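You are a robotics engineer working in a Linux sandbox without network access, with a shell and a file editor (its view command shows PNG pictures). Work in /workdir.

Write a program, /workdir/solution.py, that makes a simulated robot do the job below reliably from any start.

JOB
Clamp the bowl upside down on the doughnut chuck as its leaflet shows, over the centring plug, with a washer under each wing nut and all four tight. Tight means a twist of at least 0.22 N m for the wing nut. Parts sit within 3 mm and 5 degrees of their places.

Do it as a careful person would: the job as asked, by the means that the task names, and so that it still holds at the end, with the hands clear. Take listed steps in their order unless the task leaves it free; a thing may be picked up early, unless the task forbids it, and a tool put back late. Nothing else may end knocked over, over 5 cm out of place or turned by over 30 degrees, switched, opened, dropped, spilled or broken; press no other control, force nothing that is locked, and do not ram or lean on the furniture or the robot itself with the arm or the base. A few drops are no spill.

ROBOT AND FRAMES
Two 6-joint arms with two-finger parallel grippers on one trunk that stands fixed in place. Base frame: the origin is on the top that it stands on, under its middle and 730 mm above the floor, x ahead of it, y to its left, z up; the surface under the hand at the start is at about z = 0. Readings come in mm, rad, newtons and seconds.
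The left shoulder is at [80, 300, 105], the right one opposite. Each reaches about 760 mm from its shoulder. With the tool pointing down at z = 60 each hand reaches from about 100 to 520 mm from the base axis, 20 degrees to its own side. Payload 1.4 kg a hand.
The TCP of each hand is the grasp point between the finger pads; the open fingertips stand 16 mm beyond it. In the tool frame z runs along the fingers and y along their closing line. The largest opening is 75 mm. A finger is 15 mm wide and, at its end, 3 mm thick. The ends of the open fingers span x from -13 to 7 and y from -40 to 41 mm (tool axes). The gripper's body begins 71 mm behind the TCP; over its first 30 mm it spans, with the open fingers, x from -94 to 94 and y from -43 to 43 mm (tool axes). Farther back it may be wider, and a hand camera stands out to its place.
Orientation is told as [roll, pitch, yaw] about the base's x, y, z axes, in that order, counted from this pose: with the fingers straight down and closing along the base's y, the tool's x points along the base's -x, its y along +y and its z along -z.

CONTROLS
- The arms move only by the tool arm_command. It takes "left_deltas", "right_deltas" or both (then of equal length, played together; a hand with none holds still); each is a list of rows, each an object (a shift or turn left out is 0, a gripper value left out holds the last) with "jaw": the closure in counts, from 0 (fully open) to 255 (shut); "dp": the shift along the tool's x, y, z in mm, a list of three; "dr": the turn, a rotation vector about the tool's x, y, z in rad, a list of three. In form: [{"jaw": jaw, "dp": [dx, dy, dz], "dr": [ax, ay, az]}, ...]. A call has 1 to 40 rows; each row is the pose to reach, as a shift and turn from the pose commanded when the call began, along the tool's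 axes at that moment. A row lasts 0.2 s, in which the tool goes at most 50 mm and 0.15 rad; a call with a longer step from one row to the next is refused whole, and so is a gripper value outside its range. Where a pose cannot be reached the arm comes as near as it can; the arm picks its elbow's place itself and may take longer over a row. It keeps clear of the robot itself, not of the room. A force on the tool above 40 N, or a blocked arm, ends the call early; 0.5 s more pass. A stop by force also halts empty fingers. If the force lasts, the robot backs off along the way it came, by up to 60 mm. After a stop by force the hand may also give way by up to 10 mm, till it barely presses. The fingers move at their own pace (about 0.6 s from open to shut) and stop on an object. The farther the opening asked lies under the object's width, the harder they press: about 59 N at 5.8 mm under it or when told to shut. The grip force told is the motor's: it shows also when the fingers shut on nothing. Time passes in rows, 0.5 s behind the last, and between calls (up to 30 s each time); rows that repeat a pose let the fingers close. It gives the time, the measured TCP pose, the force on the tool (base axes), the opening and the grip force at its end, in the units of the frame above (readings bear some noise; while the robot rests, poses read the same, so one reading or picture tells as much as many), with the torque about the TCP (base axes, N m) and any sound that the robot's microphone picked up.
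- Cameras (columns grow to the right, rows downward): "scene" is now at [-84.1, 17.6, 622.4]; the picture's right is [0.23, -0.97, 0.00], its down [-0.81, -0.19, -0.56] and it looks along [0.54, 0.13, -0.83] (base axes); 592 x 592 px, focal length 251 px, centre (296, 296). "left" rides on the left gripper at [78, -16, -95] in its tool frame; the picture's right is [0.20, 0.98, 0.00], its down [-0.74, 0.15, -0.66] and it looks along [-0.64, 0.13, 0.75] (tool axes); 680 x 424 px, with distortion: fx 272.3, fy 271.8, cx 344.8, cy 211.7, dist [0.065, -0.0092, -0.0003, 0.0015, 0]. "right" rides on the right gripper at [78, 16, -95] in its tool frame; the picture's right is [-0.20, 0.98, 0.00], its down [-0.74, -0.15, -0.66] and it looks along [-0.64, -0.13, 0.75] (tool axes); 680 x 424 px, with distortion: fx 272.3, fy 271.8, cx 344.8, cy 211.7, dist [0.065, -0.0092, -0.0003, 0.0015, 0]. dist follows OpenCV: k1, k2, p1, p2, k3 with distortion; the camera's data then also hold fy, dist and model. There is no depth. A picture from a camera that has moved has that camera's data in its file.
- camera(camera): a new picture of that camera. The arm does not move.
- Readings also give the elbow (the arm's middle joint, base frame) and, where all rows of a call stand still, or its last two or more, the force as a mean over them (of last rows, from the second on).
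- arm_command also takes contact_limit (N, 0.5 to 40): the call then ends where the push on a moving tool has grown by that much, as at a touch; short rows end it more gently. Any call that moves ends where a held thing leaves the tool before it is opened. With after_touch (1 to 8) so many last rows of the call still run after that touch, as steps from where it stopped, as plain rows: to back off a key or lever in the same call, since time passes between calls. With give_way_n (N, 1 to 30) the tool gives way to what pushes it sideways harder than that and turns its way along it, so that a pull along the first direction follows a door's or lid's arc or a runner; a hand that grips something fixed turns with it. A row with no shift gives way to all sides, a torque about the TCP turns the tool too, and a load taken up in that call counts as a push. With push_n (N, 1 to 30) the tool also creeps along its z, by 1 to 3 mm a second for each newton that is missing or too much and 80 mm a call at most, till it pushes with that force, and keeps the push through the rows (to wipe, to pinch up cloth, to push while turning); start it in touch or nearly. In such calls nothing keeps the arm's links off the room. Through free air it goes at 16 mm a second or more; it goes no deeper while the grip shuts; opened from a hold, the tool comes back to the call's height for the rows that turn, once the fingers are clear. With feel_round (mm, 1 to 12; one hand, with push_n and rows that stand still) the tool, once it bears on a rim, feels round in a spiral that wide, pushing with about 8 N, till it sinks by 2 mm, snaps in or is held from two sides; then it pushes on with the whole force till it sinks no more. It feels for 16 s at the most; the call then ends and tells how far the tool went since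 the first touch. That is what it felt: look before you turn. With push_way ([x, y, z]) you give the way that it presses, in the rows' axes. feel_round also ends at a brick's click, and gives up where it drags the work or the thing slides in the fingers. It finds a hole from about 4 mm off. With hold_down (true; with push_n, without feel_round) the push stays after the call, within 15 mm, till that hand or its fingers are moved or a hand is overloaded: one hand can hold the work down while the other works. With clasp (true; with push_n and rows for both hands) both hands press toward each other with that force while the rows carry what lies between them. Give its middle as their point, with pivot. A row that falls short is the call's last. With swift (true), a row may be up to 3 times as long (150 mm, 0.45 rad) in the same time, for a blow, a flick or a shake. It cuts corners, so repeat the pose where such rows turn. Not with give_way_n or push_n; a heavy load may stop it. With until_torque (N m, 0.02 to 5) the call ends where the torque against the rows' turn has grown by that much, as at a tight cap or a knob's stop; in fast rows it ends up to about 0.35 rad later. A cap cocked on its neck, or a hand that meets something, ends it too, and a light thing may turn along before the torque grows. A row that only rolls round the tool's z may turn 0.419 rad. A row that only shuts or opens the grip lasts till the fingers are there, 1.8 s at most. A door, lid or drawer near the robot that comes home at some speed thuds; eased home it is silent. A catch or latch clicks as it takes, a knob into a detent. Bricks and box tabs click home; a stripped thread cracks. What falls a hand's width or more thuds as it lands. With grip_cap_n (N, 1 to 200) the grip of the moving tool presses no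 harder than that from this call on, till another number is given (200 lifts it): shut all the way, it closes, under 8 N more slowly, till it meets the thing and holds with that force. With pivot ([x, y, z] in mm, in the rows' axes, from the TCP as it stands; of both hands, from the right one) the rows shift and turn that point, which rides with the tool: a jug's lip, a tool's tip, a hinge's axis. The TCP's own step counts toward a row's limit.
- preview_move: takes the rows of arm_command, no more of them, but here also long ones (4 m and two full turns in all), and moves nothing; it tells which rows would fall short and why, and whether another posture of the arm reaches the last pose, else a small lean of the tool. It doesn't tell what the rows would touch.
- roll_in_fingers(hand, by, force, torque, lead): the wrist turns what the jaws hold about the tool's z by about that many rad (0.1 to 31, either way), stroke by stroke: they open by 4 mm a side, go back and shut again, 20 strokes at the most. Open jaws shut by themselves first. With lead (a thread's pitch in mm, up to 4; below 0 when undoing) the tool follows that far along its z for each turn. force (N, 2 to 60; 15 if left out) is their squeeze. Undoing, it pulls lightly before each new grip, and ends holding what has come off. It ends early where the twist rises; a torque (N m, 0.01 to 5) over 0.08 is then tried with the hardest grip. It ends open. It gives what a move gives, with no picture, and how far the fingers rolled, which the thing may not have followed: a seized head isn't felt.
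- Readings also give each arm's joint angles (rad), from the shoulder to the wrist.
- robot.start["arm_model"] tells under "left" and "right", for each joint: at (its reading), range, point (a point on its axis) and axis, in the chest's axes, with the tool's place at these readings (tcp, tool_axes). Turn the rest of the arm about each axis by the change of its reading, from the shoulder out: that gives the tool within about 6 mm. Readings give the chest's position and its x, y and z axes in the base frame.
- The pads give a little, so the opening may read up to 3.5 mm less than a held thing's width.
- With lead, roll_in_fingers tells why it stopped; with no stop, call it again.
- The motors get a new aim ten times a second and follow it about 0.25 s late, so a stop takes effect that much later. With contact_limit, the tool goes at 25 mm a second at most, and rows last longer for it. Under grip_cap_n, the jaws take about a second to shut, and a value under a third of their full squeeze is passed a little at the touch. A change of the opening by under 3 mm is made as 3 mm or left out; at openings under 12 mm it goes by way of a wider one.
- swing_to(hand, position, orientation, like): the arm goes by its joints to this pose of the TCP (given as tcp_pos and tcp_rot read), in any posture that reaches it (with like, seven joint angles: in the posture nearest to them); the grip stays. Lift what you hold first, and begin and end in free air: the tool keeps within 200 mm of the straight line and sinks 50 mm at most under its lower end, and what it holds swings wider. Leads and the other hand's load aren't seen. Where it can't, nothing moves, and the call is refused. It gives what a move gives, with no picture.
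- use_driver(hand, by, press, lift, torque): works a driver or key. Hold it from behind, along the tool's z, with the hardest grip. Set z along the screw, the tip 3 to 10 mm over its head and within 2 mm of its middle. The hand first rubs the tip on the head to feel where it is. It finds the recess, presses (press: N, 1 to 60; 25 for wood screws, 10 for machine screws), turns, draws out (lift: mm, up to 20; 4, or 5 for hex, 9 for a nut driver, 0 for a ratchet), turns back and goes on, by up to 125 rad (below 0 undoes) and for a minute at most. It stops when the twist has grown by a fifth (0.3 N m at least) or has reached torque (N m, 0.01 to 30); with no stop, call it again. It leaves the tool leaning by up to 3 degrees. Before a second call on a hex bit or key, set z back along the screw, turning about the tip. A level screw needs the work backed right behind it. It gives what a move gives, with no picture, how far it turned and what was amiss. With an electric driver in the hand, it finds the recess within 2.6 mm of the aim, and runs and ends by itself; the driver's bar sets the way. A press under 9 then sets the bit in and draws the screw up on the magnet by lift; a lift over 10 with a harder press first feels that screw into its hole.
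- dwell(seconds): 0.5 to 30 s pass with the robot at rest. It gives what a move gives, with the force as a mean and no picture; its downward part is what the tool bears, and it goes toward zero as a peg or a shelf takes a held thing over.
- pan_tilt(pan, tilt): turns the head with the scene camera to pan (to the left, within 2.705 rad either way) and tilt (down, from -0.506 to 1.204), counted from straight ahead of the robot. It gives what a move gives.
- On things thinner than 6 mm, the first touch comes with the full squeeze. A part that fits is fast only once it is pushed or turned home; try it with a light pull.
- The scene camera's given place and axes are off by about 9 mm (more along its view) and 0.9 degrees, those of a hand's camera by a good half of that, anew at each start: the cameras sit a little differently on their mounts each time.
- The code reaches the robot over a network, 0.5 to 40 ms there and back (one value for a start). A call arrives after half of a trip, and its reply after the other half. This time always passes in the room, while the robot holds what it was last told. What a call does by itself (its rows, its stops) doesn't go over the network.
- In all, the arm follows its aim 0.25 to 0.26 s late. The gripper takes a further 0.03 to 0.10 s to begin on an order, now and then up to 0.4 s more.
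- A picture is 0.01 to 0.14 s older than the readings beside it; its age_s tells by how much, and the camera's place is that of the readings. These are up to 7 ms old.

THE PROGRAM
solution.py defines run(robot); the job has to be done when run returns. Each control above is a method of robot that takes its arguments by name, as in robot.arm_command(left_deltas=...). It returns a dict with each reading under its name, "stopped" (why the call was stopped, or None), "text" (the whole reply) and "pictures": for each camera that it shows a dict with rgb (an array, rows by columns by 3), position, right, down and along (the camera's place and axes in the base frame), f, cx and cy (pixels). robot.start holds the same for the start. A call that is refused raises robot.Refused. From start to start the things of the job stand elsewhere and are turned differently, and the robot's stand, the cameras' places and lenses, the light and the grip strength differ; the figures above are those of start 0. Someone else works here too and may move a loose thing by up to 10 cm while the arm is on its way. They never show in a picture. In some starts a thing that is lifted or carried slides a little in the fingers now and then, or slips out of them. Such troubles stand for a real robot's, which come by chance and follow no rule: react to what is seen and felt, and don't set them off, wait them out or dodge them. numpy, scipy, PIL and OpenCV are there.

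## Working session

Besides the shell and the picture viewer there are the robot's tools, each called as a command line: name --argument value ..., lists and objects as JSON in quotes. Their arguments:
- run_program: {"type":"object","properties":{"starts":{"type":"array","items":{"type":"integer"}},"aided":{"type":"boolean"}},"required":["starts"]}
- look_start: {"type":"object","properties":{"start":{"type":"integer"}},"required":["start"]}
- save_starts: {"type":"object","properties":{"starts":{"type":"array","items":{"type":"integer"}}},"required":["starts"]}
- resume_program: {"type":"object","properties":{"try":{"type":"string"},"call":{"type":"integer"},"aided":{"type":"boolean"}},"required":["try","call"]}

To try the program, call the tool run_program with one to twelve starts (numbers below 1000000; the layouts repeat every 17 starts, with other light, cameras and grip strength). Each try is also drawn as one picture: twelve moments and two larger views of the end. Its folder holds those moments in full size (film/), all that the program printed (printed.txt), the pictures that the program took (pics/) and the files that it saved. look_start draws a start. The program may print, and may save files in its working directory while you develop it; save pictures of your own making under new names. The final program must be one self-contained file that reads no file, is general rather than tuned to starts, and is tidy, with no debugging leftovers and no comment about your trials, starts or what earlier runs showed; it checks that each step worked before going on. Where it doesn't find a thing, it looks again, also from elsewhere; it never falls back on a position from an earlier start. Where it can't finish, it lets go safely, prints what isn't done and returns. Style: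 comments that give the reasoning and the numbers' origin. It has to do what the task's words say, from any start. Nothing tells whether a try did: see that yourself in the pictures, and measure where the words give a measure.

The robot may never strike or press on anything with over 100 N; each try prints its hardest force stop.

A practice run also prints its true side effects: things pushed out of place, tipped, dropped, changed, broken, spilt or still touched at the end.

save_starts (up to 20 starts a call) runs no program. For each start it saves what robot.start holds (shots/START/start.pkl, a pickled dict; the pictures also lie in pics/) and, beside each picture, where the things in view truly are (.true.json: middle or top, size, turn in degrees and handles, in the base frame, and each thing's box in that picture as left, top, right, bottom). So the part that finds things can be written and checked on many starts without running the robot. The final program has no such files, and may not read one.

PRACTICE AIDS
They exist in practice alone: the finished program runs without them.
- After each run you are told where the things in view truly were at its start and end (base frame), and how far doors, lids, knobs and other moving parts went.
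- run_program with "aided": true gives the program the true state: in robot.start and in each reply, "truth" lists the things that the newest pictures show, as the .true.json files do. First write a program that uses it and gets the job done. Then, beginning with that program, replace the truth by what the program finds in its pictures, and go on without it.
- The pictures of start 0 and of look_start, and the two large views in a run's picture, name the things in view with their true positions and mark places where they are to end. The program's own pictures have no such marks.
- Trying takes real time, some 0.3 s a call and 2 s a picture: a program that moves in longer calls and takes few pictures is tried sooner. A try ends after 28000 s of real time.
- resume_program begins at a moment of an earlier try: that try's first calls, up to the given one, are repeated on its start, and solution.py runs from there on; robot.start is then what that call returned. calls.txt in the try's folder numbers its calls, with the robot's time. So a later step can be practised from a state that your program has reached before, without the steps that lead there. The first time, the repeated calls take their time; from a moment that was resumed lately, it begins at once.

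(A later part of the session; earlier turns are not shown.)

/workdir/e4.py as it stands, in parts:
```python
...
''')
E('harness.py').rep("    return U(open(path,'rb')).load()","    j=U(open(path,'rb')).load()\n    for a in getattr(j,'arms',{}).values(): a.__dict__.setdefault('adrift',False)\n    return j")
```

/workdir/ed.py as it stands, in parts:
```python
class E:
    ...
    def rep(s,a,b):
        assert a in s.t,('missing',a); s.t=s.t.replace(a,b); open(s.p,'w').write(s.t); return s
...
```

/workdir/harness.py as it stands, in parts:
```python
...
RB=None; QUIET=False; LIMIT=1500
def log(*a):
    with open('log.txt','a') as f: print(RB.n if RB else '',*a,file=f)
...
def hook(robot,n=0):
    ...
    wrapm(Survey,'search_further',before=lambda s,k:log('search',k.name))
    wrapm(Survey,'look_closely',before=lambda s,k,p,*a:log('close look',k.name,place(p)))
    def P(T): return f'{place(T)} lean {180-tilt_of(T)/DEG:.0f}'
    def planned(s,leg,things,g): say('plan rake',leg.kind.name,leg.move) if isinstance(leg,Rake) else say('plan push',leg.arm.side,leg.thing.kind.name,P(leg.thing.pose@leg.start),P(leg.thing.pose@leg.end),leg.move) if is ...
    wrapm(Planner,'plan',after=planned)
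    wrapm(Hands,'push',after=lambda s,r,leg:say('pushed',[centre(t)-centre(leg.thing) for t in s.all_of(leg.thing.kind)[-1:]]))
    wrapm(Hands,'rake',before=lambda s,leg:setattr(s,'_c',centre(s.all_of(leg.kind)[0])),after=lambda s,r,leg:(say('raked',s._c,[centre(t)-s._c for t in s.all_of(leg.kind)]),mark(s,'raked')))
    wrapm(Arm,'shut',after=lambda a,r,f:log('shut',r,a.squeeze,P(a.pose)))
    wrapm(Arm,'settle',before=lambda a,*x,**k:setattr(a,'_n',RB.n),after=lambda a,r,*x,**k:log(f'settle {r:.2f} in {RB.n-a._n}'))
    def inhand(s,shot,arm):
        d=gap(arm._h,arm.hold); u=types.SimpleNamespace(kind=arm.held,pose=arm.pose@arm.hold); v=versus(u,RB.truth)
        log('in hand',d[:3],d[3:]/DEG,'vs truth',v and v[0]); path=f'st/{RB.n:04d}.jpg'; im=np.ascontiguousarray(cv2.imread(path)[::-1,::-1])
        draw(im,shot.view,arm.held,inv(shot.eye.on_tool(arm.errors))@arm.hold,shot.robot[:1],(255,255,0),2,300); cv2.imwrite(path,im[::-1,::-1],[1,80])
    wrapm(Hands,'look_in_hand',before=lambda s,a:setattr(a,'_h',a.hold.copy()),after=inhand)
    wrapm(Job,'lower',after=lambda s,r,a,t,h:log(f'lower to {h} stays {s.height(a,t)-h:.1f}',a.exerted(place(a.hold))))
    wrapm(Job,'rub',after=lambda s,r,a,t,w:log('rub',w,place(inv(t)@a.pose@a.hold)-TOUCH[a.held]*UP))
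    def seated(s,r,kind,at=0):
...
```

```bash
cd /workdir; cat src/l_hands.py src/m_job.py
```

```text
# ---------------------------------------------------------------- taking and putting

PRESS = 4.5  # what a part is pressed down with: enough to rule over the joints' friction


class Hands(Planner):
    """Takes things up and puts them down, by what the hand's own camera shows just before."""

    def local(self, shot, thing):
        """A thing's pose as the arm will meet it: the arm's remaining error is the same for this picture."""
        if thing not in shot.fits:
            return thing.pose
        pose = self.camera(shot) @ shot.fits[thing].pose
        return pose @ rot(Z, heading((inv(pose) @ thing.pose)[:3, X])) if thing.kind is RING else pose

    def approach(self, arm, tool, rise, opening=None):
        self.travel(arm, arm.posture(shift(z=rise) @ tool), opening)

    def rise(self, arm, height):
        """Straight up, and where the wrist runs out of travel, leaning."""
        q = arm.posture(between(arm.pose, shift(z=height) @ arm.pose, 4))
        q = q[np.isfinite(q).all(axis=1)]
        if len(q):
            arm.follow(q)

    def holding(self, arm):
        return arm.held is not None and abs(arm.width - arm.held_width) < 0.25 * arm.held_width

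    def check_hold(self, arm):
        if not self.holding(arm):
            raise Setback(f"the {arm.held.name} has slipped from the fingers")

    def hover(self, arm, thing, grasp, rise, opening):
        """Bring the hand over a thing that may have been nudged. Returns the thing, entered anew, and the last picture."""
        thing = self.renew(thing)
        # The ring's holes show only from above.
        if thing.kind is RING and not self.check(thing):
            raise Setback("the ring is not where it was")
        for last in (False, True):
            self.approach(arm, thing.pose @ grasp, rise, opening)
            shot = self.look(arm)
            if last or (thing in shot.fits and self.calibration.doubt(thing, X, Y) < 1.5):
                return thing, shot
            # It is gone, or dim from this side, or seen too flat. A look from above tells.
            if not self.check(thing, len(thing.sights) + 1):
                raise Setback(f"the {thing.kind.name} is not where it was")

    def push(self, leg):
        """Push a thing along the bench, with the fingertips sliding lightly on what is below them."""
        arm, kind, way = leg.arm, leg.thing.kind, unit(leg.move)
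        back = shift(*-RUN_UP * way)
        thing, shot = self.hover(arm, leg.thing, inv(leg.thing.pose) @ back @ leg.thing.pose @ leg.start, 20, 0)
        (start, end), tips = self.local(shot, thing) @ [leg.start, leg.end], (0, 0, TIP)
        arm.glide(shift(z=4) @ back @ start)
        arm.settle(shift(z=4) @ back @ start, tips, within=1.5, height=2, angle=0.05, tries=6)
        arm.follow(arm.posture(back @ start), force=-0.5 * UP, point=tips)
        # The arm gives by up to 10 mm a newton, so it has to lead by all that friction can ask for.
        force = (0.5 + 12 * GRIPS[kind].mass) * way - 0.5 * UP
        arm.follow(arm.posture(between(back @ start, end, int(np.linalg.norm(leg.move) / 4))), force=force, point=tips)
        self.things.remove(thing)
        self.rise(arm, 20)
        self.check(self.enter(kind, shift(*leg.move) @ thing.pose, kind.spread(12, 0.8)), 2)

    def rake(self, leg):
        """Take the ring, draw a thing nearer with it, and put the ring down again."""
        arm = self.fetch(RING, self.ways_to_rake(leg)[1].min(axis=1))
        self.look_in_hand(arm)
        poses, costs = self.ways_to_rake(leg, inv(arm.hold)[None])
        if np.isinf(costs[self.number(arm)]).all():
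            raise Setback("the ring lies badly in the fingers")
        pose, thing, way = poses[np.argmin(costs[self.number(arm)])], self.all_of(leg.kind)[0], unit(leg.move)
        self.approach(arm, pose @ inv(arm.hold), RISE)
        self.check_hold(arm)
        self.look_in_hand(arm)
        start = pose @ inv(arm.hold)
        edge = apply(inv(start), [place(pose) - RING_EDGE[X] * unit(UP - pose[Z, Z] * pose[:3, Z])])[0]
        arm.glide(start, stride=5)
        arm.settle(start, edge, within=2.5, height=2, angle=0.05, tries=6)
        end = shift(*leg.move + RAKE_RUN_UP * way) @ start
        arm.follow(arm.posture(between(start, end, int(np.linalg.norm(place(end - start)) / 4))),
                   force=5 * GRIPS[leg.kind].mass * way, point=edge)
        self.things.remove(thing)
        thing = self.enter(leg.kind, shift(*leg.move) @ thing.pose, leg.kind.spread(12, 0))
        arm.glide(shift(*-6 * way) @ end)
        self.rise(arm, RISE)
        self.set_aside(arm)
        self.check(thing, 2)

    def pick(self, leg):
        arm, kind = leg.arm, leg.thing.kind
        thing, shot = self.hover(arm, leg.thing, leg.take @ leg.grasp, RISE, leg.opening)
        pose = self.local(shot, thing) @ leg.take
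        tool = pose @ leg.grasp
        tips = (0, 0, TIP)
        arm.glide(shift(z=12) @ tool)
        arm.settle(shift(z=12) @ tool, tips, within=1.0, tries=5)
        # Fingers that have to come that near the bench are set on it: the joints are soft enough for that.
        lowest = apply(tool, [(x, 0, TIP) for x in (-FINGER_EDGE, FINGER_EDGE)])[:, Z].min() - self.floor_under(thing.middle)
        arm.glide(shift(z=-lowest - 2) @ tool if lowest < 2 else tool, stride=4)
        if lowest >= 2:
            arm.settle(tool, tips, within=1.5, height=0.9, angle=0.03, tries=3)
        arm.shut(GRIPS[kind].squeeze)
        self.things.remove(thing)
        # The pads centre the thing and square it; where it lies along them stays as it was.
        arm.held, arm.hold, arm.held_width = kind, inv(leg.grasp), arm.width
        arm.hold[[X, Z], 3] = (inv(arm.pose) @ pose)[[X, Z], 3]
        if abs(arm.width - leg.width) > 3.5:
            arm.open(leg.opening)
            self.rise(arm, RISE)
            self.make_sure(kind, pose)
            raise Setback(f"the fingers closed to {arm.held_width:.0f} mm on the {kind.name}")
        self.rise(arm, RISE)
        self.check_hold(arm)

    def make_sure(self, kind, pose):
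        """Enter a thing that should be near a pose, and make sure of it."""
        thing = self.enter(kind, pose, kind.spread(3, 0.15) * [1, 1, 3, 3, 3, 1])
        return thing if self.check(thing) else None

    def look_in_hand(self, arm):
        """Take a picture, and find in it how the held thing lies in the fingers; it may have slid."""
        shot = self.look(arm)
        tool, hand = inv(shot.eye.on_tool(arm.errors)), shot.robot[0]
        # It can swivel about the line between the pads, and slide along them.
        lever = np.eye(6)
        lever[:3, 3:] = np.cross(np.eye(3), place(arm.hold) - (0, 0, 10)).T
        root = turned(tool) @ lever * [1.2, 0.4, 1.2, 0.025, 0.05, 0.025]
        fits = [shot.view.locate(arm.held, [tool @ arm.hold], wide ** 2 * root @ root.T, [hand], self.rng, tries)
                for wide, tries in ((1, 2), (3, 6))]
        if None not in fits:
            fit = fits[1] if fits[1].support > fits[0].support + 0.06 else fits[0]
            if fit.support > 0.3:
                arm.hold = inv(tool) @ fit.pose
        return shot

    def let_go(self, arm, opening, rise=RISE):
        arm.open(opening)
        self.rise(arm, rise)

    def set_down(self, arm, pose):
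        """Rest the held thing on the bench."""
        kind = arm.held
        self.approach(arm, pose @ inv(arm.hold), RISE)
        self.check_hold(arm)
        self.look_in_hand(arm)
        tool = pose @ inv(arm.hold)
        arm.glide(shift(z=6) @ tool)
        arm.glide(shift(z=-2) @ tool, stride=3)
        pose = arm.pose @ arm.hold
        self.let_go(arm, min(arm.width + 15, OPEN))
        # It settles in the nearest of its ways to rest.
        rests = kind.rests[:2] + kind.rests[-1:] if kind is NUT else [np.eye(4)]
        rest = max(rests, key=lambda rest: rest[Z, :3] @ pose[Z, :3])
        pose = shift(*place(pose)[:2]) @ rot(Z, heading(pose[:3, X])) @ shift(*place(rest) * [-1, -1, 0]) @ rest
        thing = self.enter(kind, pose, (3, 3, 0.5, 0.03, 0.03, 0.15) if kind is NUT else kind.spread(3, 0.1))
        self.look(arm)
        self.check(thing, 2 if kind is NUT else 1)

    def set_aside(self, arm):
        """Put down a thing that lies badly in the fingers, as nearly upright as they can."""
        kind = arm.held
        tools = pointing(STRIDE * np.arange(24)[:, None], np.arange(-35, 66, 2.5) * DEG).reshape(-1, 4, 4)
        poses = lowered(kind, tools @ arm.hold)
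        poses[:, :2, 3] = 0
        poses[:, Z, 3] += np.maximum(3 - apply(poses @ inv(arm.hold), FINGER_BALLS[:, :3])[..., Z].min(axis=1), 0)
        poses = np.concatenate([shift(*spot) @ poses for spot in self.free_spots(kind, 12)] or [poses[:0]])
        costs = self.costs(arm, poses @ inv(arm.hold), RISE, arm.width + 15) + (kind is not NUT) * 30 * tilt_of(poses)
        if np.isinf(costs).all():
            raise Setback(f"no room to put the {kind.name} down")
        self.set_down(arm, poses[np.argmin(costs)])

    def fetch(self, kind, goal_costs):
        """Get a thing of this kind into the hand that can bring it to its place, and return that arm."""
        for _ in range(7):
            self.take_stock()
            things = [thing for thing in self.all_of(kind) if not thing.done]
            try:
                leg = self.plan(things, goal_costs)
            except Setback:
                # They may have been mistaken, or moved since, so they are searched for anew.
                for thing in things:
                    self.lose(thing)
                raise
            if not isinstance(leg, Leg):
                (self.push if isinstance(leg, Push) else self.rake)(leg)
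                continue
            self.pick(leg)
            if leg.put is None:
                return leg.arm
            self.set_down(leg.arm, leg.put)
        raise Setback(f"the {kind.name} does not come to rest as it should")


# ---------------------------------------------------------------- the job

# Heights of a part's underside over the bench: where it would first touch if it were off its place,
# and where it is let go. The ring is let go early, because the inner finger would meet the bowl.
TOUCH = {PLUG: 58.5, BOWL: 57.0, RING: STUD_TOP, WASHER: STUD_TOP, NUT: STUD_TOP}
RELEASE = {PLUG: CHUCK_TOP - 1, BOWL: CHUCK_TOP - 1, RING: RING_SEAT + 6, WASHER: RING_SEAT + RING_THICKNESS + 5, NUT: STUD_TOP - 3}
HOME = {PLUG: CHUCK_TOP, BOWL: CHUCK_TOP, RING: RING_SEAT, WASHER: RING_SEAT + RING_THICKNESS,
        NUT: RING_SEAT + RING_THICKNESS + WASHER_THICKNESS - 0.8}  # the cork gives a little
OVER_STUDS = STUD_TOP + 16
# How wide a part is rubbed about in one round after the other, from its start to its end. At 1 the aim
# circles by 2.5 mm and pushes sideways as hard as down, which takes the part some 3 mm round its place.
RUBS = [(0.2, 0.7), (0.7, 1.2), (1.2, 1.5), (1.5, 0.5), (0.5, 0.3)]


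class Job(Hands):
    @property
    def chuck(self):
        return self.all_of(CHUCK)[0]

    def goal(self, kind, at):
        """The stop over the chuck's middle or over one of its studs."""
        poses = self.chuck.pose @ shift(at[X], at[Y], RELEASE[kind]) @ (FINELY_ROUND if kind is NUT else alike(kind))
        # A far stud asks for more lean than the bench allows where the washer is taken; its hole has play for that.
        tilts = np.repeat([0, 6, 12] if kind is WASHER else [0], len(poses)) * DEG
        return Stop(np.resize(poses, (len(tilts), 4, 4)) @ rot(Y, -tilts), OVER_STUDS - RELEASE[kind], 30 * tilts)

    def goal_costs(self, kind, at, grasps=None):
        """By arm, pose and grasp. The more the tool leans, the flatter its camera sees the place."""
        lean = np.pi - tilt_of(GRIPS[kind].grasps if grasps is None else grasps)
        costs = self.table(kind, self.goal(kind, at), grasps) + (0.2 if kind in (PLUG, BOWL) else 0.8) * (lean / 0.52) ** 3
        if kind is NUT:
            # The thread takes a nut the more surely the farther it can be turned there, and seldom under 20 degrees.
            strides = free_strides(costs) / 3
            costs = np.where(strides >= 1, costs + 0.4 * (12 - strides) + 10 / (strides + 2) + 8 * np.maximum(2.5 - strides, 0), np.inf)
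        return costs

    def take(self, kind, at):
        """Get a part into the hand that can bring it to its place, and return that arm."""
        return self.fetch(kind, self.goal_costs(kind, at).min(axis=1))

    def misjudged(self, shot, point):
        """How far off its true place the arm that took this picture will meet a point near the chuck."""
        anchor = next((thing for thing in self.all_of(RING) if thing.done), self.chuck)
        return apply(self.local(shot, anchor) @ inv(anchor.pose), [point])[0] - point

    def aim(self, arm, at):
        """Bring the held part to just over its place, turned to suit how it is seen to lie in the fingers.

        Returns that place at the bench's height, as the arm will meet it.
        """
        kind, chosen = arm.held, None
        for _ in range(4):
            costs = self.goal_costs(kind, at, inv(arm.hold)[None])[self.number(arm), :, 0]
            if np.isinf(costs).all():
                raise Setback(f"the {kind.name} lies badly in the fingers")
            if chosen is not None and costs[chosen] < costs.min() + 3:
                break
            chosen, goal = np.argmin(costs), self.goal(kind, at)
            self.approach(arm, goal.poses[chosen] @ inv(arm.hold), goal.rise)
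            self.check_hold(arm)
            shot = self.look_in_hand(arm)
        else:
            raise Setback(f"the {kind.name} keeps sliding in the fingers")
        pose = self.goal(kind, at).poses[chosen]
        target = shift(*self.misjudged(shot, place(pose)) - RELEASE[kind] * UP) @ pose
        above = shift(z=TOUCH[kind] + 4) @ target @ inv(arm.hold)
        arm.glide(above)
        arm.settle(above, place(arm.hold), within=0.7, tries=8)
        return target

    def height(self, arm, target):
        return place(arm.pose @ arm.hold - target)[Z]

    def lower(self, arm, target, height):
        arm.glide(shift(z=height) @ target @ inv(arm.hold), stride=3)

    def rub(self, arm, target, widths):
        """Press the held part on what holds it up and circle with it, so that a hole finds its stud and does not jam."""
        phase, width = 0.95 * np.arange(20), np.linspace(*widths, 20)
        way = rot(Z, phase)[:, :3, X] * width[:, None]
        poses = shift(*(2.5 * way + (self.height(arm, target) - 1) * UP).T) @ target @ rot(Z, 0.03 * width * np.sin(1.7 * phase))
        arm.follow(arm.posture(poses @ inv(arm.hold)), force=PRESS * (0.8 * way - UP), point=place(arm.hold))

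    def work_on(self, arm, target):
        """Bring the held part down over its stud or studs; tells whether it went."""
        kind = arm.held
        # The wrist gives more than its readings tell, so a part that is held up may seem some mm lower.
        through = 0.4 * TOUCH[kind] + 0.6 * RELEASE[kind]
        self.lower(arm, target, TOUCH[kind] - 6)
        for widths in RUBS:
            if self.height(arm, target) > through:
                self.rub(arm, target, widths)
        went = self.height(arm, target) <= through
        self.lower(arm, target, RELEASE[kind] - 1 if went else TOUCH[kind] + 14)
        return went

    def sits(self, kind, at):
        """Is a part of this kind down in that place? Then it is done: the pin, the plug and the studs leave it no play.

        A part that has not gone on stands some mm higher, or askew. It cannot be lower than its place.
        """
        for thing in self.all_of(kind):
            off = place(inv(self.chuck.pose) @ thing.pose) - at - HOME[kind] * UP
            if np.linalg.norm(off[:2]) < 3.5 and -10 < off[Z] < (2.5 if kind is BOWL else 5) and tilt_of(thing.pose) < 5 * DEG:
                thing.done = True
                return True
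        return False

    def look_in_place(self, kind, at):
        """A part that has gone missing may have got to its place all the same, or part of the way down."""
        if self.missing(kind) > 0:
            way, tilt = (TOUCH[kind] - HOME[kind]) / 3, 0.01 if kind is NUT else 0.05
            thing = self.enter(kind, self.chuck.pose @ shift(at[X], at[Y], HOME[kind] + way),
                               (3, 3, way, tilt, tilt, 0.9 if kind is NUT else 1e-3))
            # Lower than its place it can only be something else: the chuck's disc is much like the ring.
            if self.check(thing, 2) and (len(thing.sights) < 2 or thing.pose[Z, 3] < HOME[kind] - 10):
                self.things.remove(thing)

    def seat(self, kind, at=(0, 0, 0)):
        self.look_in_place(kind, at)
        self.take_stock()
        if self.sits(kind, at):
            return
        arm = self.take(kind, at)
        if not any(self.work_on(arm, self.aim(arm, at)) for _ in range(3)):
            raise Setback(f"the {kind.name} does not go on")
        self.let_go(arm, arm.width + (7 if kind is RING else 12), OVER_STUDS - RELEASE[kind] + 5)
        thing = self.enter(kind, self.chuck.pose @ shift(at[X], at[Y], HOME[kind]), (2, 2, 3, 0.03, 0.03, 0.01 if kind.turns else 1e-3))
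        self.look(arm)
        if not any(self.check(thing, sights) and self.sits(kind, at) for sights in (2, 4)):
            raise Setback(f"the {kind.name} is not in its place")


def free_strides(costs):
    """For each heading of a nut (the second axis, which goes once round), by how many it can go on, half a turn at most."""
    return np.cumprod([np.roll(np.isfinite(costs), -k, axis=1) for k in range(costs.shape[1] // 2 + 1)], axis=0).sum(axis=0) - 1
```

```bash
cd /workdir; python3 - <<'EOF'
from ed import E
E('harness.py').rep("log(f'settle {r:.2f} in {RB.n-a._n}')","log(f'settle in {RB.n-a._n}','ADRIFT'*int(a.adrift))")
EOF
python3 build.py; cat t69.py; cat src/i_look.py; cat src/k_plan.py | head -80
```

```text
from harness import *
import time,sys
j=restore(sys.argv[1]); C=j.chuck.pose
for a in j.arms.values(): a.unlucky=[]
names=[('steep',l) for l in LEANS if 10<l<75]+FLAT_POKES
print([j.goal_costs(NUT,at).min().round(1) for at in STUDS])
for at in STUDS:
    if j.nut_on(at) is None: j.enter(NUT,C@shift(at[0],at[1],94)@rot(Z,.7),(1,1,1,.1,.1,.1))
    j.nut_on(at).pose[2,3]=94
for k,at in enumerate(STUDS):
    nut=j.nut_on(at); foot=shift(*place(j.on_stud(at,nut.pose))[:2],94); H=FINELY_ROUND; t=time.time()
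    tools=foot@H[:,None,None]@np.array([f.bounds for f in FLICKS]); c=np.array([j.costs(a,tools,17,0,nut).max(-1)+[f.cost for f in FLICKS] for a in j.arms.values()])
    a,h,f=np.unravel_index(c.argmin(),c.shape); print(k,place(foot).round(),'flick options',np.isfinite(c).sum(),a,-5*h%360,names[f],c.min().round(1),round(time.time()-t,1))
    if str(k) in sys.argv[2]:
      for yaw in range(0,180,15):
        pose=foot@rot(Z,yaw*DEG); nut.pose=pose; t=time.time(); w=[]
        for o in OPENINGS:
            _,st,m=j.ways_to_turn(nut,pose,o); n,tu,le=np.unravel_index(m.argmax(),m.shape); w.append(f'{m.max():.1f} arm{n} turn{tu} lean{LEANS[le]} strides{st[n,tu,le]}' if m.max()>-np.inf else None)
        try: arm,start,f,wing,force=j.way_to_shove(nut,pose); s=f'{arm.side} head {heading(f[:3,0])/DEG:.0f} lean {180-tilt_of(start)/DEG:.0f} wing {wing/DEG:.0f} F {(force@f[:3,:3]).round(2)}'
        except Setback: s=None
        print('  ',yaw,w,s)


# ---------------------------------------------------------------- looking for things

# robot: its own parts that are in the way; fits: of the things that were sighted in the picture
Shot = collections.namedtuple("Shot", "eye view robot fits")
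LIMBS = [(link, Shape(brick(low, high))) for link, low, high in ARM_BOXES]
MAST = Shape(rod(55, 0, 75, 12), rod(30, 75, 450, 8))


class Lookout(Bench):
    """Takes pictures, finds things in them, and keeps the calibration up to date."""

    def __init__(self, robot):
        super().__init__(robot)
        self.robot = robot
        self.calibration = Calibration(self.arms)

    def shoot(self, arm=None):
        name = arm.side if arm else "scene"
        return self.develop(self.robot.camera(camera=name)["pictures"][name], arm)

    def develop(self, picture, arm):
        shot = Shot(Eye(picture, arm), View.of(picture), [], {})
        if arm:
            self.sight_fingers(shot, arm)
            tool = inv(shot.eye.on_tool(arm.errors))
            shot.robot.append((hand_shape(arm.width), tool))
            if arm.held is not None:
                shot.robot.append((arm.held.shape, tool @ arm.hold))
        back = inv(self.camera(shot))
        shot.robot.append((MAST, back))
        for other in self.arms.values():
            if other is not arm:
                shot.robot.extend((shape, back @ other.links(other.q)[link]) for link, shape in LIMBS)
        return shot

    def sight_fingers(self, shot, arm):
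        """The fingers in the picture tell how the camera sits on the hand. A few sightings are enough."""
        count = sum(thing is None and eye.name == arm.side for eye, thing, *_ in self.calibration.sightings)
        if arm.held is None and count < 8:
            kind = fingers(arm.width)
            guess, spread = self.calibration.expect(shot.eye, kind, np.eye(4), on_tool=True)
            fit = shot.view.locate(kind, [guess], spread, [(Shape(PALM), guess)], self.rng)
            if fit and fit.support > 0.5:
                self.calibration.add(shot.eye, kind, None, fit)
                self.calibration.adjust()

    def camera(self, shot):
        return shot.eye.pose(self.calibration.errors[shot.eye.name])

    def blockers(self, shot, but=None):
        back = inv(self.camera(shot))
        # The ring rocks on the bowl. Taken a little low, it cannot seem to hide what lies on it.
        low = shift(z=-6 * (but is None or but.kind.small))
        return shot.robot + [(thing.kind.shape, back @ (low @ thing.pose if thing.kind is RING else thing.pose))
                             for thing in self.things if thing is not but]

    def tinted(self, shot, kind, T):
        """Does the surface differ from the bench around it as this kind's does?"""
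        a, b, c = apply(T, kind.shape.triangles[kind.shape.facing(place(inv(T)))]).swapaxes(0, 1)
        area = np.linalg.norm(np.cross(b - a, c - a), axis=1)
        inside = self.rng.choice((a + b + c) / 3, 60, p=area / area.sum())
        around = apply(T, 1.35 * kind.shape.radius * rot(Z, np.arange(40))[:, :3, X])
        colours = []
        for points in (inside, around):
            columns, rows = shot.view.project(points[shot.view.shows(points)]).astype(int).T
            if not len(rows):
                return False
            colours.append(np.median(shot.view.lab[rows, columns], axis=0))
        return (colours[0] - colours[1]) @ kind.tint[0] > kind.tint[1]

    def scan(self, shot, kind, floor=0.0, count=6):
        """Likely places of a kind on a level surface, each as a list of poses, from matching its plan as seen from above."""
        camera, view = self.camera(shot), shot.view
        scale = 1.2 * (camera[Z, 3] - floor) / view.focal[0]
        x, y = np.meshgrid(*[np.arange(-230, 231) * scale + at for at in place(camera)[:2] + 130 * scale * camera[:2, Z]])
        height = floor + {CHUCK: CHUCK_TOP, BOWL: 5}.get(kind, kind.rests[0][Z, 3] + kind.shape.middle[Z] * (kind is not NUT))
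        points = apply(inv(camera), np.dstack([x, y, np.full(x.shape, height)]))
        above = View(cv2.remap(view.lab, view.project(points).astype(np.float32), None, cv2.INTER_LINEAR), (1, 1), (0, 0))
        above.grain = view.grain
        free = view.in_sight(points[1::3, 1::3], self.blockers(shot))
        above.tensor[..., 1:] *= cv2.resize(cv2.erode(free.astype(np.uint8), None), x.shape)[..., None]
        poses = [T @ rest for rest in kind.rests for T in kind.headings(2 if kind is RING else max(0.07, 2.5 * scale / kind.shape.radius))]
        scores = []
        for T in poses:
            points, along, weights = kind.shape.outline(apply(inv(T), [(10, 10, 1e4)])[0], T[Z, :3], 70)
            normals = np.cross(along @ T[:3, :3].T, UP)[:, :2]
            scores.append(above.match(230 + apply(T, points)[:, :2] / scale, normals, weights, np.array([230, 230])))
        score = functools.reduce(np.maximum, scores).copy()
        for _ in range(count):
            column, row = cv2.minMaxLoc(score)[3]
            cv2.circle(score, (column, row), int(0.7 * kind.shape.radius / scale), 0, -1)
            # Seen aslant, a nut is little like its plan, so the next best poses nearby are offered too.
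            near = np.hypot(x - x[row, column], y - y[row, column]) < (9 * scale if kind is NUT else 0.1)
            around = np.array([plane[near] for plane in scores])
            best = np.argsort(-around.max(axis=1))[:16 if kind is NUT else 1]
            at = around[best].argmax(axis=1)
            yield shift(x[near][at], y[near][at], floor) @ np.array(poses)[best]

    def scan_for_leaflet(self, shot, count=6):
        """It has no plan to speak of, so its face is tried all over the bench, in strides of 90 mm."""
        def faces_camera(T):
            return place(inv(T @ SHEET))[Z] > 150  # seen edge-on, it would match any straight line

        back, view, options = inv(self.camera(shot)), shot.view, []
        for x, y, yaw in itertools.product(range(200, 1000, 90), range(-720, 721, 90), np.arange(-180, 60, 6) * DEG):
            T = back @ shift(x, y) @ rot(Z, yaw)
            if faces_camera(T) and view.shows(apply(T, [LEAFLET.shape.middle]))[0]:
                _, pixels, normals, weights, shown = view.trace(LEAFLET.shape, T, [], 80)
                _, score, _, at = cv2.minMaxLoc(view.match(pixels, normals, weights, np.array([14, 14])))
                middle = apply(T, [LEAFLET.shape.middle])
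                slide = view.motion(middle, place(T))[0, :, :3] @ back[:3, :2]
                pose = shift(*np.linalg.solve(slide, np.subtract(at, 14))) @ inv(back) @ T
                options.append((score * shown * faces_camera(back @ pose), pose))
        return [pose[None] for _, pose in sorted(options, key=lambda o: -o[0])[:count]]

    def spot(self, shot, kind, floor=0.0, count=6):
        """Things of a kind that a picture shows and that are not known yet, as fits, the best first."""
        back, blockers, fits = inv(self.camera(shot)), self.blockers(shot), []
        spread = turned(back) @ np.diag(kind.spread(15 if kind is LEAFLET else 4, 0.08) ** 2) @ turned(back).T
        for poses in self.scan_for_leaflet(shot) if kind is LEAFLET else self.scan(shot, kind, floor, count):
            # The plan says little about the turn of what stands tall.
            if kind is CHUCK or (kind is NUT and tilt_of(poses[0]) < 0.5):
                poses = np.r_[poses[0] @ kind.headings(0.2), poses[1:]]
            fit = shot.view.locate(kind, back @ poses, spread + Calibration.floor(shot.eye, kind, back @ poses[0]), blockers, self.rng,
                                   4 if kind is NUT else 2)
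            if fit and fit.shown > 0.4 and (kind.tint is None or self.tinted(shot, kind, fit.pose)):
                fits.append(fit)
        return sorted(fits, key=lambda fit: -fit.merit)


# ---------------------------------------------------------------- choosing hands and grasps

# A place to put a thing or to take it from: its poses there, how high the hand comes straight down,
# and the cost of each pose.
Stop = collections.namedtuple("Stop", "poses rise extra")
Leg = collections.namedtuple("Leg", "arm thing take grasp width opening put")  # put: None for the thing's own place
Push = collections.namedtuple("Push", "arm thing start end move")  # the tool's poses in the thing's frame; its shift
Rake = collections.namedtuple("Rake", "kind move")
STRIDE = 15 * DEG
ROUND = rot(Z, -STRIDE * np.arange(24))  # clockwise from above, as a nut goes on
FINELY_ROUND = rot(Z, -STRIDE / 3 * np.arange(72))
RISE = 40.0
RELAY = 2.5  # the cost of putting a thing down on the way; a lean of 30 degrees costs 0.5 at each end

# Where shut fingertips can push a thing along: the radius of a knob or rim, and the height of what they slide on.
RIMS = {PLUG: [(16, 8), (54, 0)], BOWL: [(24, 44), (62, 0)], RING: [(95, 0)], WASHER: [(12, 0)], NUT: [(10, 0), (19, 0)]}
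FINGERTIPS = np.array([(x, y, TIP) for x in (-FINGER_EDGE - 2, FINGER_EDGE) for y in (-3, 3)])
RUN_UP = 7.0  # they come down so far behind it
# What lies beyond the fingers' reach is raked in with the ring. Its edge comes down so far behind a knob's axis,
# and passes at this height, 3 mm over the knob's foot.
KNOBS = {PLUG: (16, 11), BOWL: (24.5, 47)}
RAKE_RUN_UP = 14.0
RING_EDGE = (95, 0, RING_THICKNESS)


def alike(kind):
    """The turns of a thing that change nothing."""
    return ROUND[::24 // kind.turns] if kind.turns else ROUND


def lowered(kind, poses, height=0.0):
    """Poses shifted so that the thing's lowest point is at that height."""
    return shift(z=height - apply(poses, kind.shape.corners)[..., Z].min(axis=-1)) @ poses


class Planner(Survey):
    """Finds the cheapest way to bring a thing to its place, if need be by putting it down and taking it anew."""

    def costs(self, arm, tools, rise, opening, but=None):
        """The cost of coming straight down to each tool pose; infinite where it cannot be done."""
        cost = np.full(tools.shape[:-2], np.inf)
        lean = np.pi - tilt_of(tools)
        near = (lean < np.where(tools[..., Z, 3] > 150, 120, 88) * DEG) & (np.linalg.norm(place(tools) - place(SHOULDER[arm.side]), axis=-1) < 790)
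        q = arm.posture(np.stack([tools[near], shift(z=rise) @ tools[near]]))
        room = room_left(q).min(axis=0)
        # A thing never lies in the fingers quite as planned, so there is some leeway once it is held.
        leeway = arm.held is not None
        near[near] = fine = room > 0.04 - 0.025 * leeway
        if fine.any():
            q, opening = q[0, fine], np.broadcast_to(opening, near.shape)[near]
            centres, radii = arm_balls(arm.side, arm.links(q), opening)
            # The fingertips may touch what they stand over; the bulkier a part, the farther it has to stay off.
            clear = distance_to(self.obstacles(arm, but), centres + 3.5 * UP) - 1.35 * radii
            bulk = clear[:, radii > 4].min(axis=1)
            own = own_clearance(arm.side, q, opening)
            # What went wrong in one posture is tried again in another, if there is one.
            unlucky = sum(3 * np.exp(-np.sum((q - past) ** 2, axis=1) / 0.4 ** 2) for past in arm.unlucky)
            cost[near] = np.where((clear.min(axis=1) > -3 * leeway) & (own > -3), 0.03 / room[fine] + 3 / (np.abs(bulk) + 2) + unlucky
                                  + 0.5 * np.maximum(10 - own, 0) + 0.5 * (lean[near] / 0.52) ** 2, np.inf)
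        return cost

    def table(self, kind, stop, grasps=None, but=None):
        """Costs by arm, pose and grasp; of all the kind's grasps, unless others are given."""
        grip = GRIPS[kind]
        grasps, opening = (grip.grasps, grip.openings) if grasps is None else (grasps, grip.opening)
        tools = stop.poses[:, None] @ grasps
        return np.array([self.costs(arm, tools, stop.rise, opening, but) + np.reshape(stop.extra, (-1, 1))
                         for arm in self.arms.values()])

    def beyond_bench(self, spots):
        """How far spots may be off the top. It is convex, so it lies under all between the things and the robot's feet."""
        known = [place(thing.guess)[:2] for thing in self.calibration.spans if isinstance(thing, Thing) and thing.sights]
        bounds = ConvexHull(known + [place(T)[:2] for T in SHOULDER.values()]).equations
        return (spots[..., :2] @ bounds[:, :2].T + bounds[:, 2]).max(axis=-1)

    def free_spots(self, kind, count):
        """Roomy spots on the bench."""
        spots = np.array(list(itertools.product(range(130, 640, 20), range(-500, 501, 20), [0.0])))
```

```bash
cd /workdir; grep -n "shove\|SETBACK\|drive 0\|FAILED\|lose" runs/073_start73/log.txt | head -70
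```

```text
25:42 close look peg board [115.75  69.34   0.25]
27:45 close look peg board [114.94  70.85   0.35]
29:47 close look washer [139.55 -12.71  18.05]
31:49 close look washer [139.71  43.29  18.22]
33:51 close look washer [ 91.18 154.85  18.81]
36:53 close look wing nut [ 156.69 -231.73    8.8 ]
40:58 close look wing nut [ 148.98 -223.63    6.06]
42:60 close look wing nut [117.84 225.35   8.5 ]
45:63 close look wing nut [113.92 228.29   7.46]
47:65 close look wing nut [ 78.18 -75.33   8.13]
50:70 close look wing nut [ 76.34 -73.15   7.26]
54:74 close look plug [   0.66 -551.33    0.09]
56:76 close look plug [   0.66 -551.33    0.09]
57:78 lose plug [   0.67 -551.31   12.59]
59:78 lose plug [   0.67 -551.31   12.59]
60:78 SETBACK the plug is not where it was
61:80 close look plug [ 206.14 -385.88   50.98]
63:82 close look plug [ 206.14 -385.88   50.98]
65:84 close look plug [ 206.14 -385.88   50.98]
67:86 close look plug [ 206.14 -385.88   50.98]
69:88 lose plug [ 206.16 -385.85   63.48]
71:88 close look plug [ 231.02 -616.19    0.14]
80:98 close look plug [  53.6  -557.55    0.4 ]
87:106 SETBACK the right arm stopped short (stopped in row 4 (right hand): the held thing left the tool; 
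88:108 close look plug [ 205.96 -385.29   50.85]
90:111 close look plug [ 205.96 -385.29   50.85]
92:113 close look plug [ 205.96 -385.29   50.85]
94:115 close look plug [ 205.96 -385.29   50.85]
95:117 lose plug [ 205.98 -385.3    63.35]
97:117 lose plug [ 205.98 -385.3    63.35]
99:117 close look plug [ 231.02 -618.7     0.05]
103:121 close look plug [  53.86 -553.95    0.12]
108:125 close look plug [  53.62 -553.85    0.23]
121:145 close look plug [ 206.37 -386.34   46.92]
137:169 close look bowl [ 206.7  -385.41   48.25]
142:171 close look ring [ 374.66 -142.44    0.01]
155:190 close look ring [ 206.23 -385.87   79.5 ]
170:211 close look washer [ 148.86 -328.05   90.25]
185:231 close look washer [ 148.79 -442.15   90.22]
200:260 close look washer [ 262.17 -441.91   92.3 ]
215:281 close look washer [ 262.55 -328.56   91.05]
226:301 close look wing nut [ 251.84 -158.85    0.05]
241:332 close look wing nut [ 149.31 -328.77  100.89]
256:402 close look wing nut [ 309.97 -121.14    0.  ]
258:404 close look wing nut [ 309.95 -122.3     0.06]
272:423 close look wing nut [ 148.74 -441.35  101.71]
288:479 close look wing nut [ 270.07 -177.65   -0.08]
302:501 close look wing nut [ 261.98 -328.42  101.35]
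320:579 close look wing nut [310.96 -45.68   7.35]
329:599 close look wing nut [ 133.27 -121.07    0.04]
343:626 close look wing nut [ 261.73 -441.79  101.48]
364:690 drive 0 30 False z 93.7 yaw -111 seen 1 None
450:788 drive 0 15 False z 93.8 yaw -134 seen 1 None
537:885 MARK shove robot 1758s
550:907 shove 0 92 False yaw -134 -> 134 seen 0 None
551:907 drive 0 92 False z 93.5 yaw 134 seen 0 None
592:958 MARK shove robot 1844s
601:972 shove 0 14 False yaw 142 -> 119 seen 1 None
602:972 drive 0 14 False z 93.7 yaw 119 seen 1 None
635:1008 MARK shove robot 1913s
642:1023 shove 0 18 False yaw 118 -> 100 seen 0 None
643:1023 drive 0 18 False z 93.6 yaw 100 seen 0 None
674:1060 MARK shove robot 1982s
681:1076 shove 0 18 False yaw 112 -> 94 seen 0 None
682:1076 drive 0 18 False z 93.6 yaw 94 seen 0 None
721:1126 drive 0 15 False z 93.6 yaw 79 seen 0 None
750:1160 MARK shove robot 2123s
762:1181 shove 0 80 False yaw 43 -> -61 seen 1 None
763:1181 drive 0 80 False z 93.3 yaw -61 seen 1 None
793:1219 MARK shove robot 2200s
```

```bash
cd /workdir; sed -n '537,552p;592,603p;750,764p' runs/073_start73/log.txt | cut -c1-200; grep -n "shove [0-9]" runs/0[67]*/log.txt | cut -c1-140 | head -50
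```

```text
885 MARK shove robot 1758s
891 look left ring 0.61 leafl 0.48 bowl 0.61 chuck 0.50 washe 0.50 wing  0.30 | miss
896 settle 0.89 in 4
897   push [ 0. -0. -0.] read [-1.4  5.8 -1.9] exerted [ 0.1 -0.4  0.2 -0. ] tip [ 162.5 -307.9  112.8] [ 161.08 -294.16  121.42] lean 58
898   push [ 0. -0. -0.] read [-1.7  6.7 -1.5] exerted [ 0.1 -1.3 -0.2 -0.1] tip [ 162.3 -311.2  112.9] [ 160.85 -297.36  121.47] lean 58
899   push [ 0. -0. -0.] read [-1.4  7.2 -0.9] exerted [ 0.2 -2.5 -0.7 -0.1] tip [ 162.8 -311.5  112.9] [ 161.39 -297.83  121.61] lean 58
900   push [ 0.1 -5.  -1.4] read [0.  7.  3.7] exerted [ 0.6 -8.3 -2.2 -0.1] tip [ 162.2 -312.3  112.4] [ 160.76 -298.62  121.06] lean 58
901   push [  0.3 -10.   -2.7] read [-0.7 12.7  4.5] exerted [  0.6 -11.2  -2.4  -0.1] tip [ 162.4 -312.7  112.1] [ 160.97 -298.95  120.8 ] lean 58
902   push [  0.4 -15.   -4.1] read [-1.1 19.1  4.3] exerted [  0.5 -15.8  -3.5  -0. ] tip [ 162.6 -312.9  111.8] [ 161.13 -299.18  120.52] lean 58
903   push [  0.6 -20.   -5.4] read [-1.3 26.6  6. ] exerted [  0.3 -21.   -5.    0.1] tip [ 162.7 -313.4  111.6] [ 161.27 -299.67  120.33] lean 58
904   push [  0.7 -25.1  -6.8] read [-0.1  4.3 -0.6] exerted [ 0.  -5.1 -0.6 -0. ] tip [ 168.9 -342.1  106. ] [ 166.63 -327.74  113.35] lean 63
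905   push 0 read [-2.5 11.  -0.7] exerted [ 0.7  0.2  0.  -0.2] tip [ 163.7 -337.8  114.8] [ 162.26 -323.97  123.38] lean 58
907 look left ring 0.49 washe 0.50 | miss wing 
907 shove 0 92 False yaw -134 -> 134 seen 0 None
907 drive 0 92 False z 93.5 yaw 134 seen 0 None
912 look right ring 0.73 leafl 0.47 bowl 0.53 washe 0.70 washe 0.59 wing  0.58 wing  0.30 | miss
958 MARK shove robot 1844s
964 look left ring 0.78 bowl 0.78 chuck 0.62 washe 0.50 washe 0.64 washe 0.65 wing  0.46 wing  0.31 wing  0.41 | miss
965 settle 0.33 in 0
966   push [-0. -0. -0.] read [-1.7  7.3 -1.6] exerted [-0.5 -0.5  0.1  0.1] tip [ 170.  -329.2  114.8] [ 175.41 -316.42  123.39] lean 58
967   push [-0. -0. -0.] read [  5.  -10.2   2.9] exerted [-0.1 -1.2 -0.3 -0. ] tip [ 169.7 -335.3  114.7] [ 175.15 -322.43  123.17] lean 59
968   push [-0. -0. -0.] read [-4.1 10.3 -3.8] exerted [-0.3 -1.9 -0.4  0. ] tip [ 166.2 -337.4  115.8] [ 171.68 -324.64  124.37] lean 58
969   push [-0. -0. -0.] read [-2.9  8.4 -2.7] exerted [-0.3 -2.3 -0.2 -0. ] tip [ 166.8 -341.6  112.5] [ 172.2  -328.88  121.14] lean 58
970   push 0 read [ 2.4 -9.6  0.8] exerted [ 0.4 -0.4  0.9 -0.1] tip [ 167.8 -337.4  109.6] [ 173.18 -324.71  118.27] lean 58
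972 look left ring 0.77 bowl 0.77 chuck 0.61 washe 0.49 washe 0.61 washe 0.58 wing  0.50 wing  0.44 wing  0.33 | miss
972 shove 0 14 False yaw 142 -> 119 seen 1 None
972 drive 0 14 False z 93.7 yaw 119 seen 1 None
975 look right ring 0.68 leafl 0.46 washe 0.71 washe 0.71 wing  0.58 wing  0.39 | miss
1160 MARK shove robot 2123s
1166 look left ring 0.71 leafl 0.49 bowl 0.70 chuck 0.52 washe 0.47 wing  0.31 wing  0.50 wing  0.29 | miss
1171 settle 0.26 in 4
1172   push [ 0. -0. -0.] read [-2.3  6.  -2.1] exerted [ 0.  -0.2 -0.1 -0. ] tip [ 163.6 -307.2  112.8] [ 163.02 -294.69  123.16] lean 50
1173   push [ 0. -0. -0.] read [ 0.5 -1.9  0.5] exerted [ 0.  -1.7 -0.7 -0. ] tip [ 163.6 -312.2  114.8] [ 163.02 -299.62  125.09] lean 51
1174   push [ 0. -0. -0.] read [-2.9 10.2 -3.4] exerted [-0.1 -1.1 -0.7 -0. ] tip [ 164.8 -315.1  112. ] [ 164.21 -302.64  122.39] lean 50
1175   push [ 0. -0. -0.] read [-0.5  2.5  0.2] exerted [-0.5 -2.2 -0.9  0.1] tip [ 166.1 -320.   114. ] [ 165.43 -307.4   124.37] lean 51
1176   push [ 0. -0. -0.] read [-2.6 10.6 -2.2] exerted [-0.5 -1.2 -0.7  0.1] tip [ 164.7 -323.5  112.4] [ 164.13 -311.    122.82] lean 50
1177   push [ 0. -0. -0.] read [-3.  12.3 -2.8] exerted [-0.4 -2.7 -1.1  0.1] tip [ 165.8 -327.6  113.9] [ 165.24 -315.04  124.27] lean 50
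1178   push [ 0. -0. -0.] read [-2.2  8.5 -3. ] exerted [-0.3 -2.1 -0.8  0. ] tip [ 166.3 -332.9  114.1] [ 165.63 -320.33  124.42] lean 51
1179   push 0 read [ 1.6 -4.  -0.5] exerted [-0.1  0.5  1.  -0. ] tip [ 165.6 -328.1  108.8] [ 164.93 -315.63  119.3 ] lean 50
1181 look left ring 0.71 leafl 0.47 bowl 0.71 washe 0.63 wing  0.35 wing  0.37 wing  0.40 wing  0.49 | miss
1181 shove 0 80 False yaw 43 -> -61 seen 1 None
1181 drive 0 80 False z 93.3 yaw -61 seen 1 None
1186 look right ring 0.66 leafl 0.50 washe 0.75 washe 0.60 wing  0.57 wing  0.38 | miss
runs/068_start49/log.txt:137:1062 shove 2 4 False yaw -14 -> -18 seen 0 (106.0, 144.0)
runs/068_start49/log.txt:184:1144 shove 2 28 False yaw 122 -> 94 seen 0 (105.0, 93.0)
runs/068_start49/log.txt:229:1198 shove 2 0 False yaw 17 -> 17 seen 0 (105.0, 47.0)
runs/068_start49/log.txt:253:1231 shove 2 140 False yaw 18 -> -135 seen 1 (105.0, 45.0)
runs/068_start49/log.txt:345:1358 shove 3 11 True yaw -76 -> -84 seen 1 (105.0, -83.0)
runs/068_start49/log.txt:429:1452 shove 2 9 False yaw -162 -> -156 seen 1 (105.0, 46.0)
runs/068_start49/log.txt:463:1495 shove 3 3 True yaw -82 -> -86 seen 0 (105.0, -87.0)
runs/071_start51/log.txt:557:1042 shove 3 55 False yaw -44 -> -100 seen 0 None
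runs/071_start51/log.txt:576:1067 shove 2 26 False yaw 47 -> 21 seen 0 None
runs/071_start51/log.txt:628:1128 shove 3 38 False yaw -95 -> -133 seen 0 None
runs/071_start51/log.txt:649:1156 shove 2 113 False yaw 23 -> -91 seen 0 None
runs/073_start73/log.txt:550:907 shove 0 92 False yaw -134 -> 134 seen 0 None
runs/073_start73/log.txt:601:972 shove 0 14 False yaw 142 -> 119 seen 1 None
runs/073_start73/log.txt:642:1023 shove 0 18 False yaw 118 -> 100 seen 0 None
runs/073_start73/log.txt:681:1076 shove 0 18 False yaw 112 -> 94 seen 0 None
runs/073_start73/log.txt:762:1181 shove 0 80 False yaw 43 -> -61 seen 1 None
runs/073_start73/log.txt:800:1236 shove 0 18 False yaw -62 -> -80 seen 0 None
runs/073_start73/log.txt:929:1414 shove 0 15 False yaw -124 -> -140 seen 0 None
runs/073_start73/log.txt:973:1464 shove 0 68 False yaw -148 -> 144 seen 1 None
runs/073_start73/log.txt:1015:1516 shove 0 18 False yaw 144 -> 123 seen 1 None
runs/073_start73/log.txt:1055:1564 shove 0 11 False yaw 123 -> 112 seen 0 None
```

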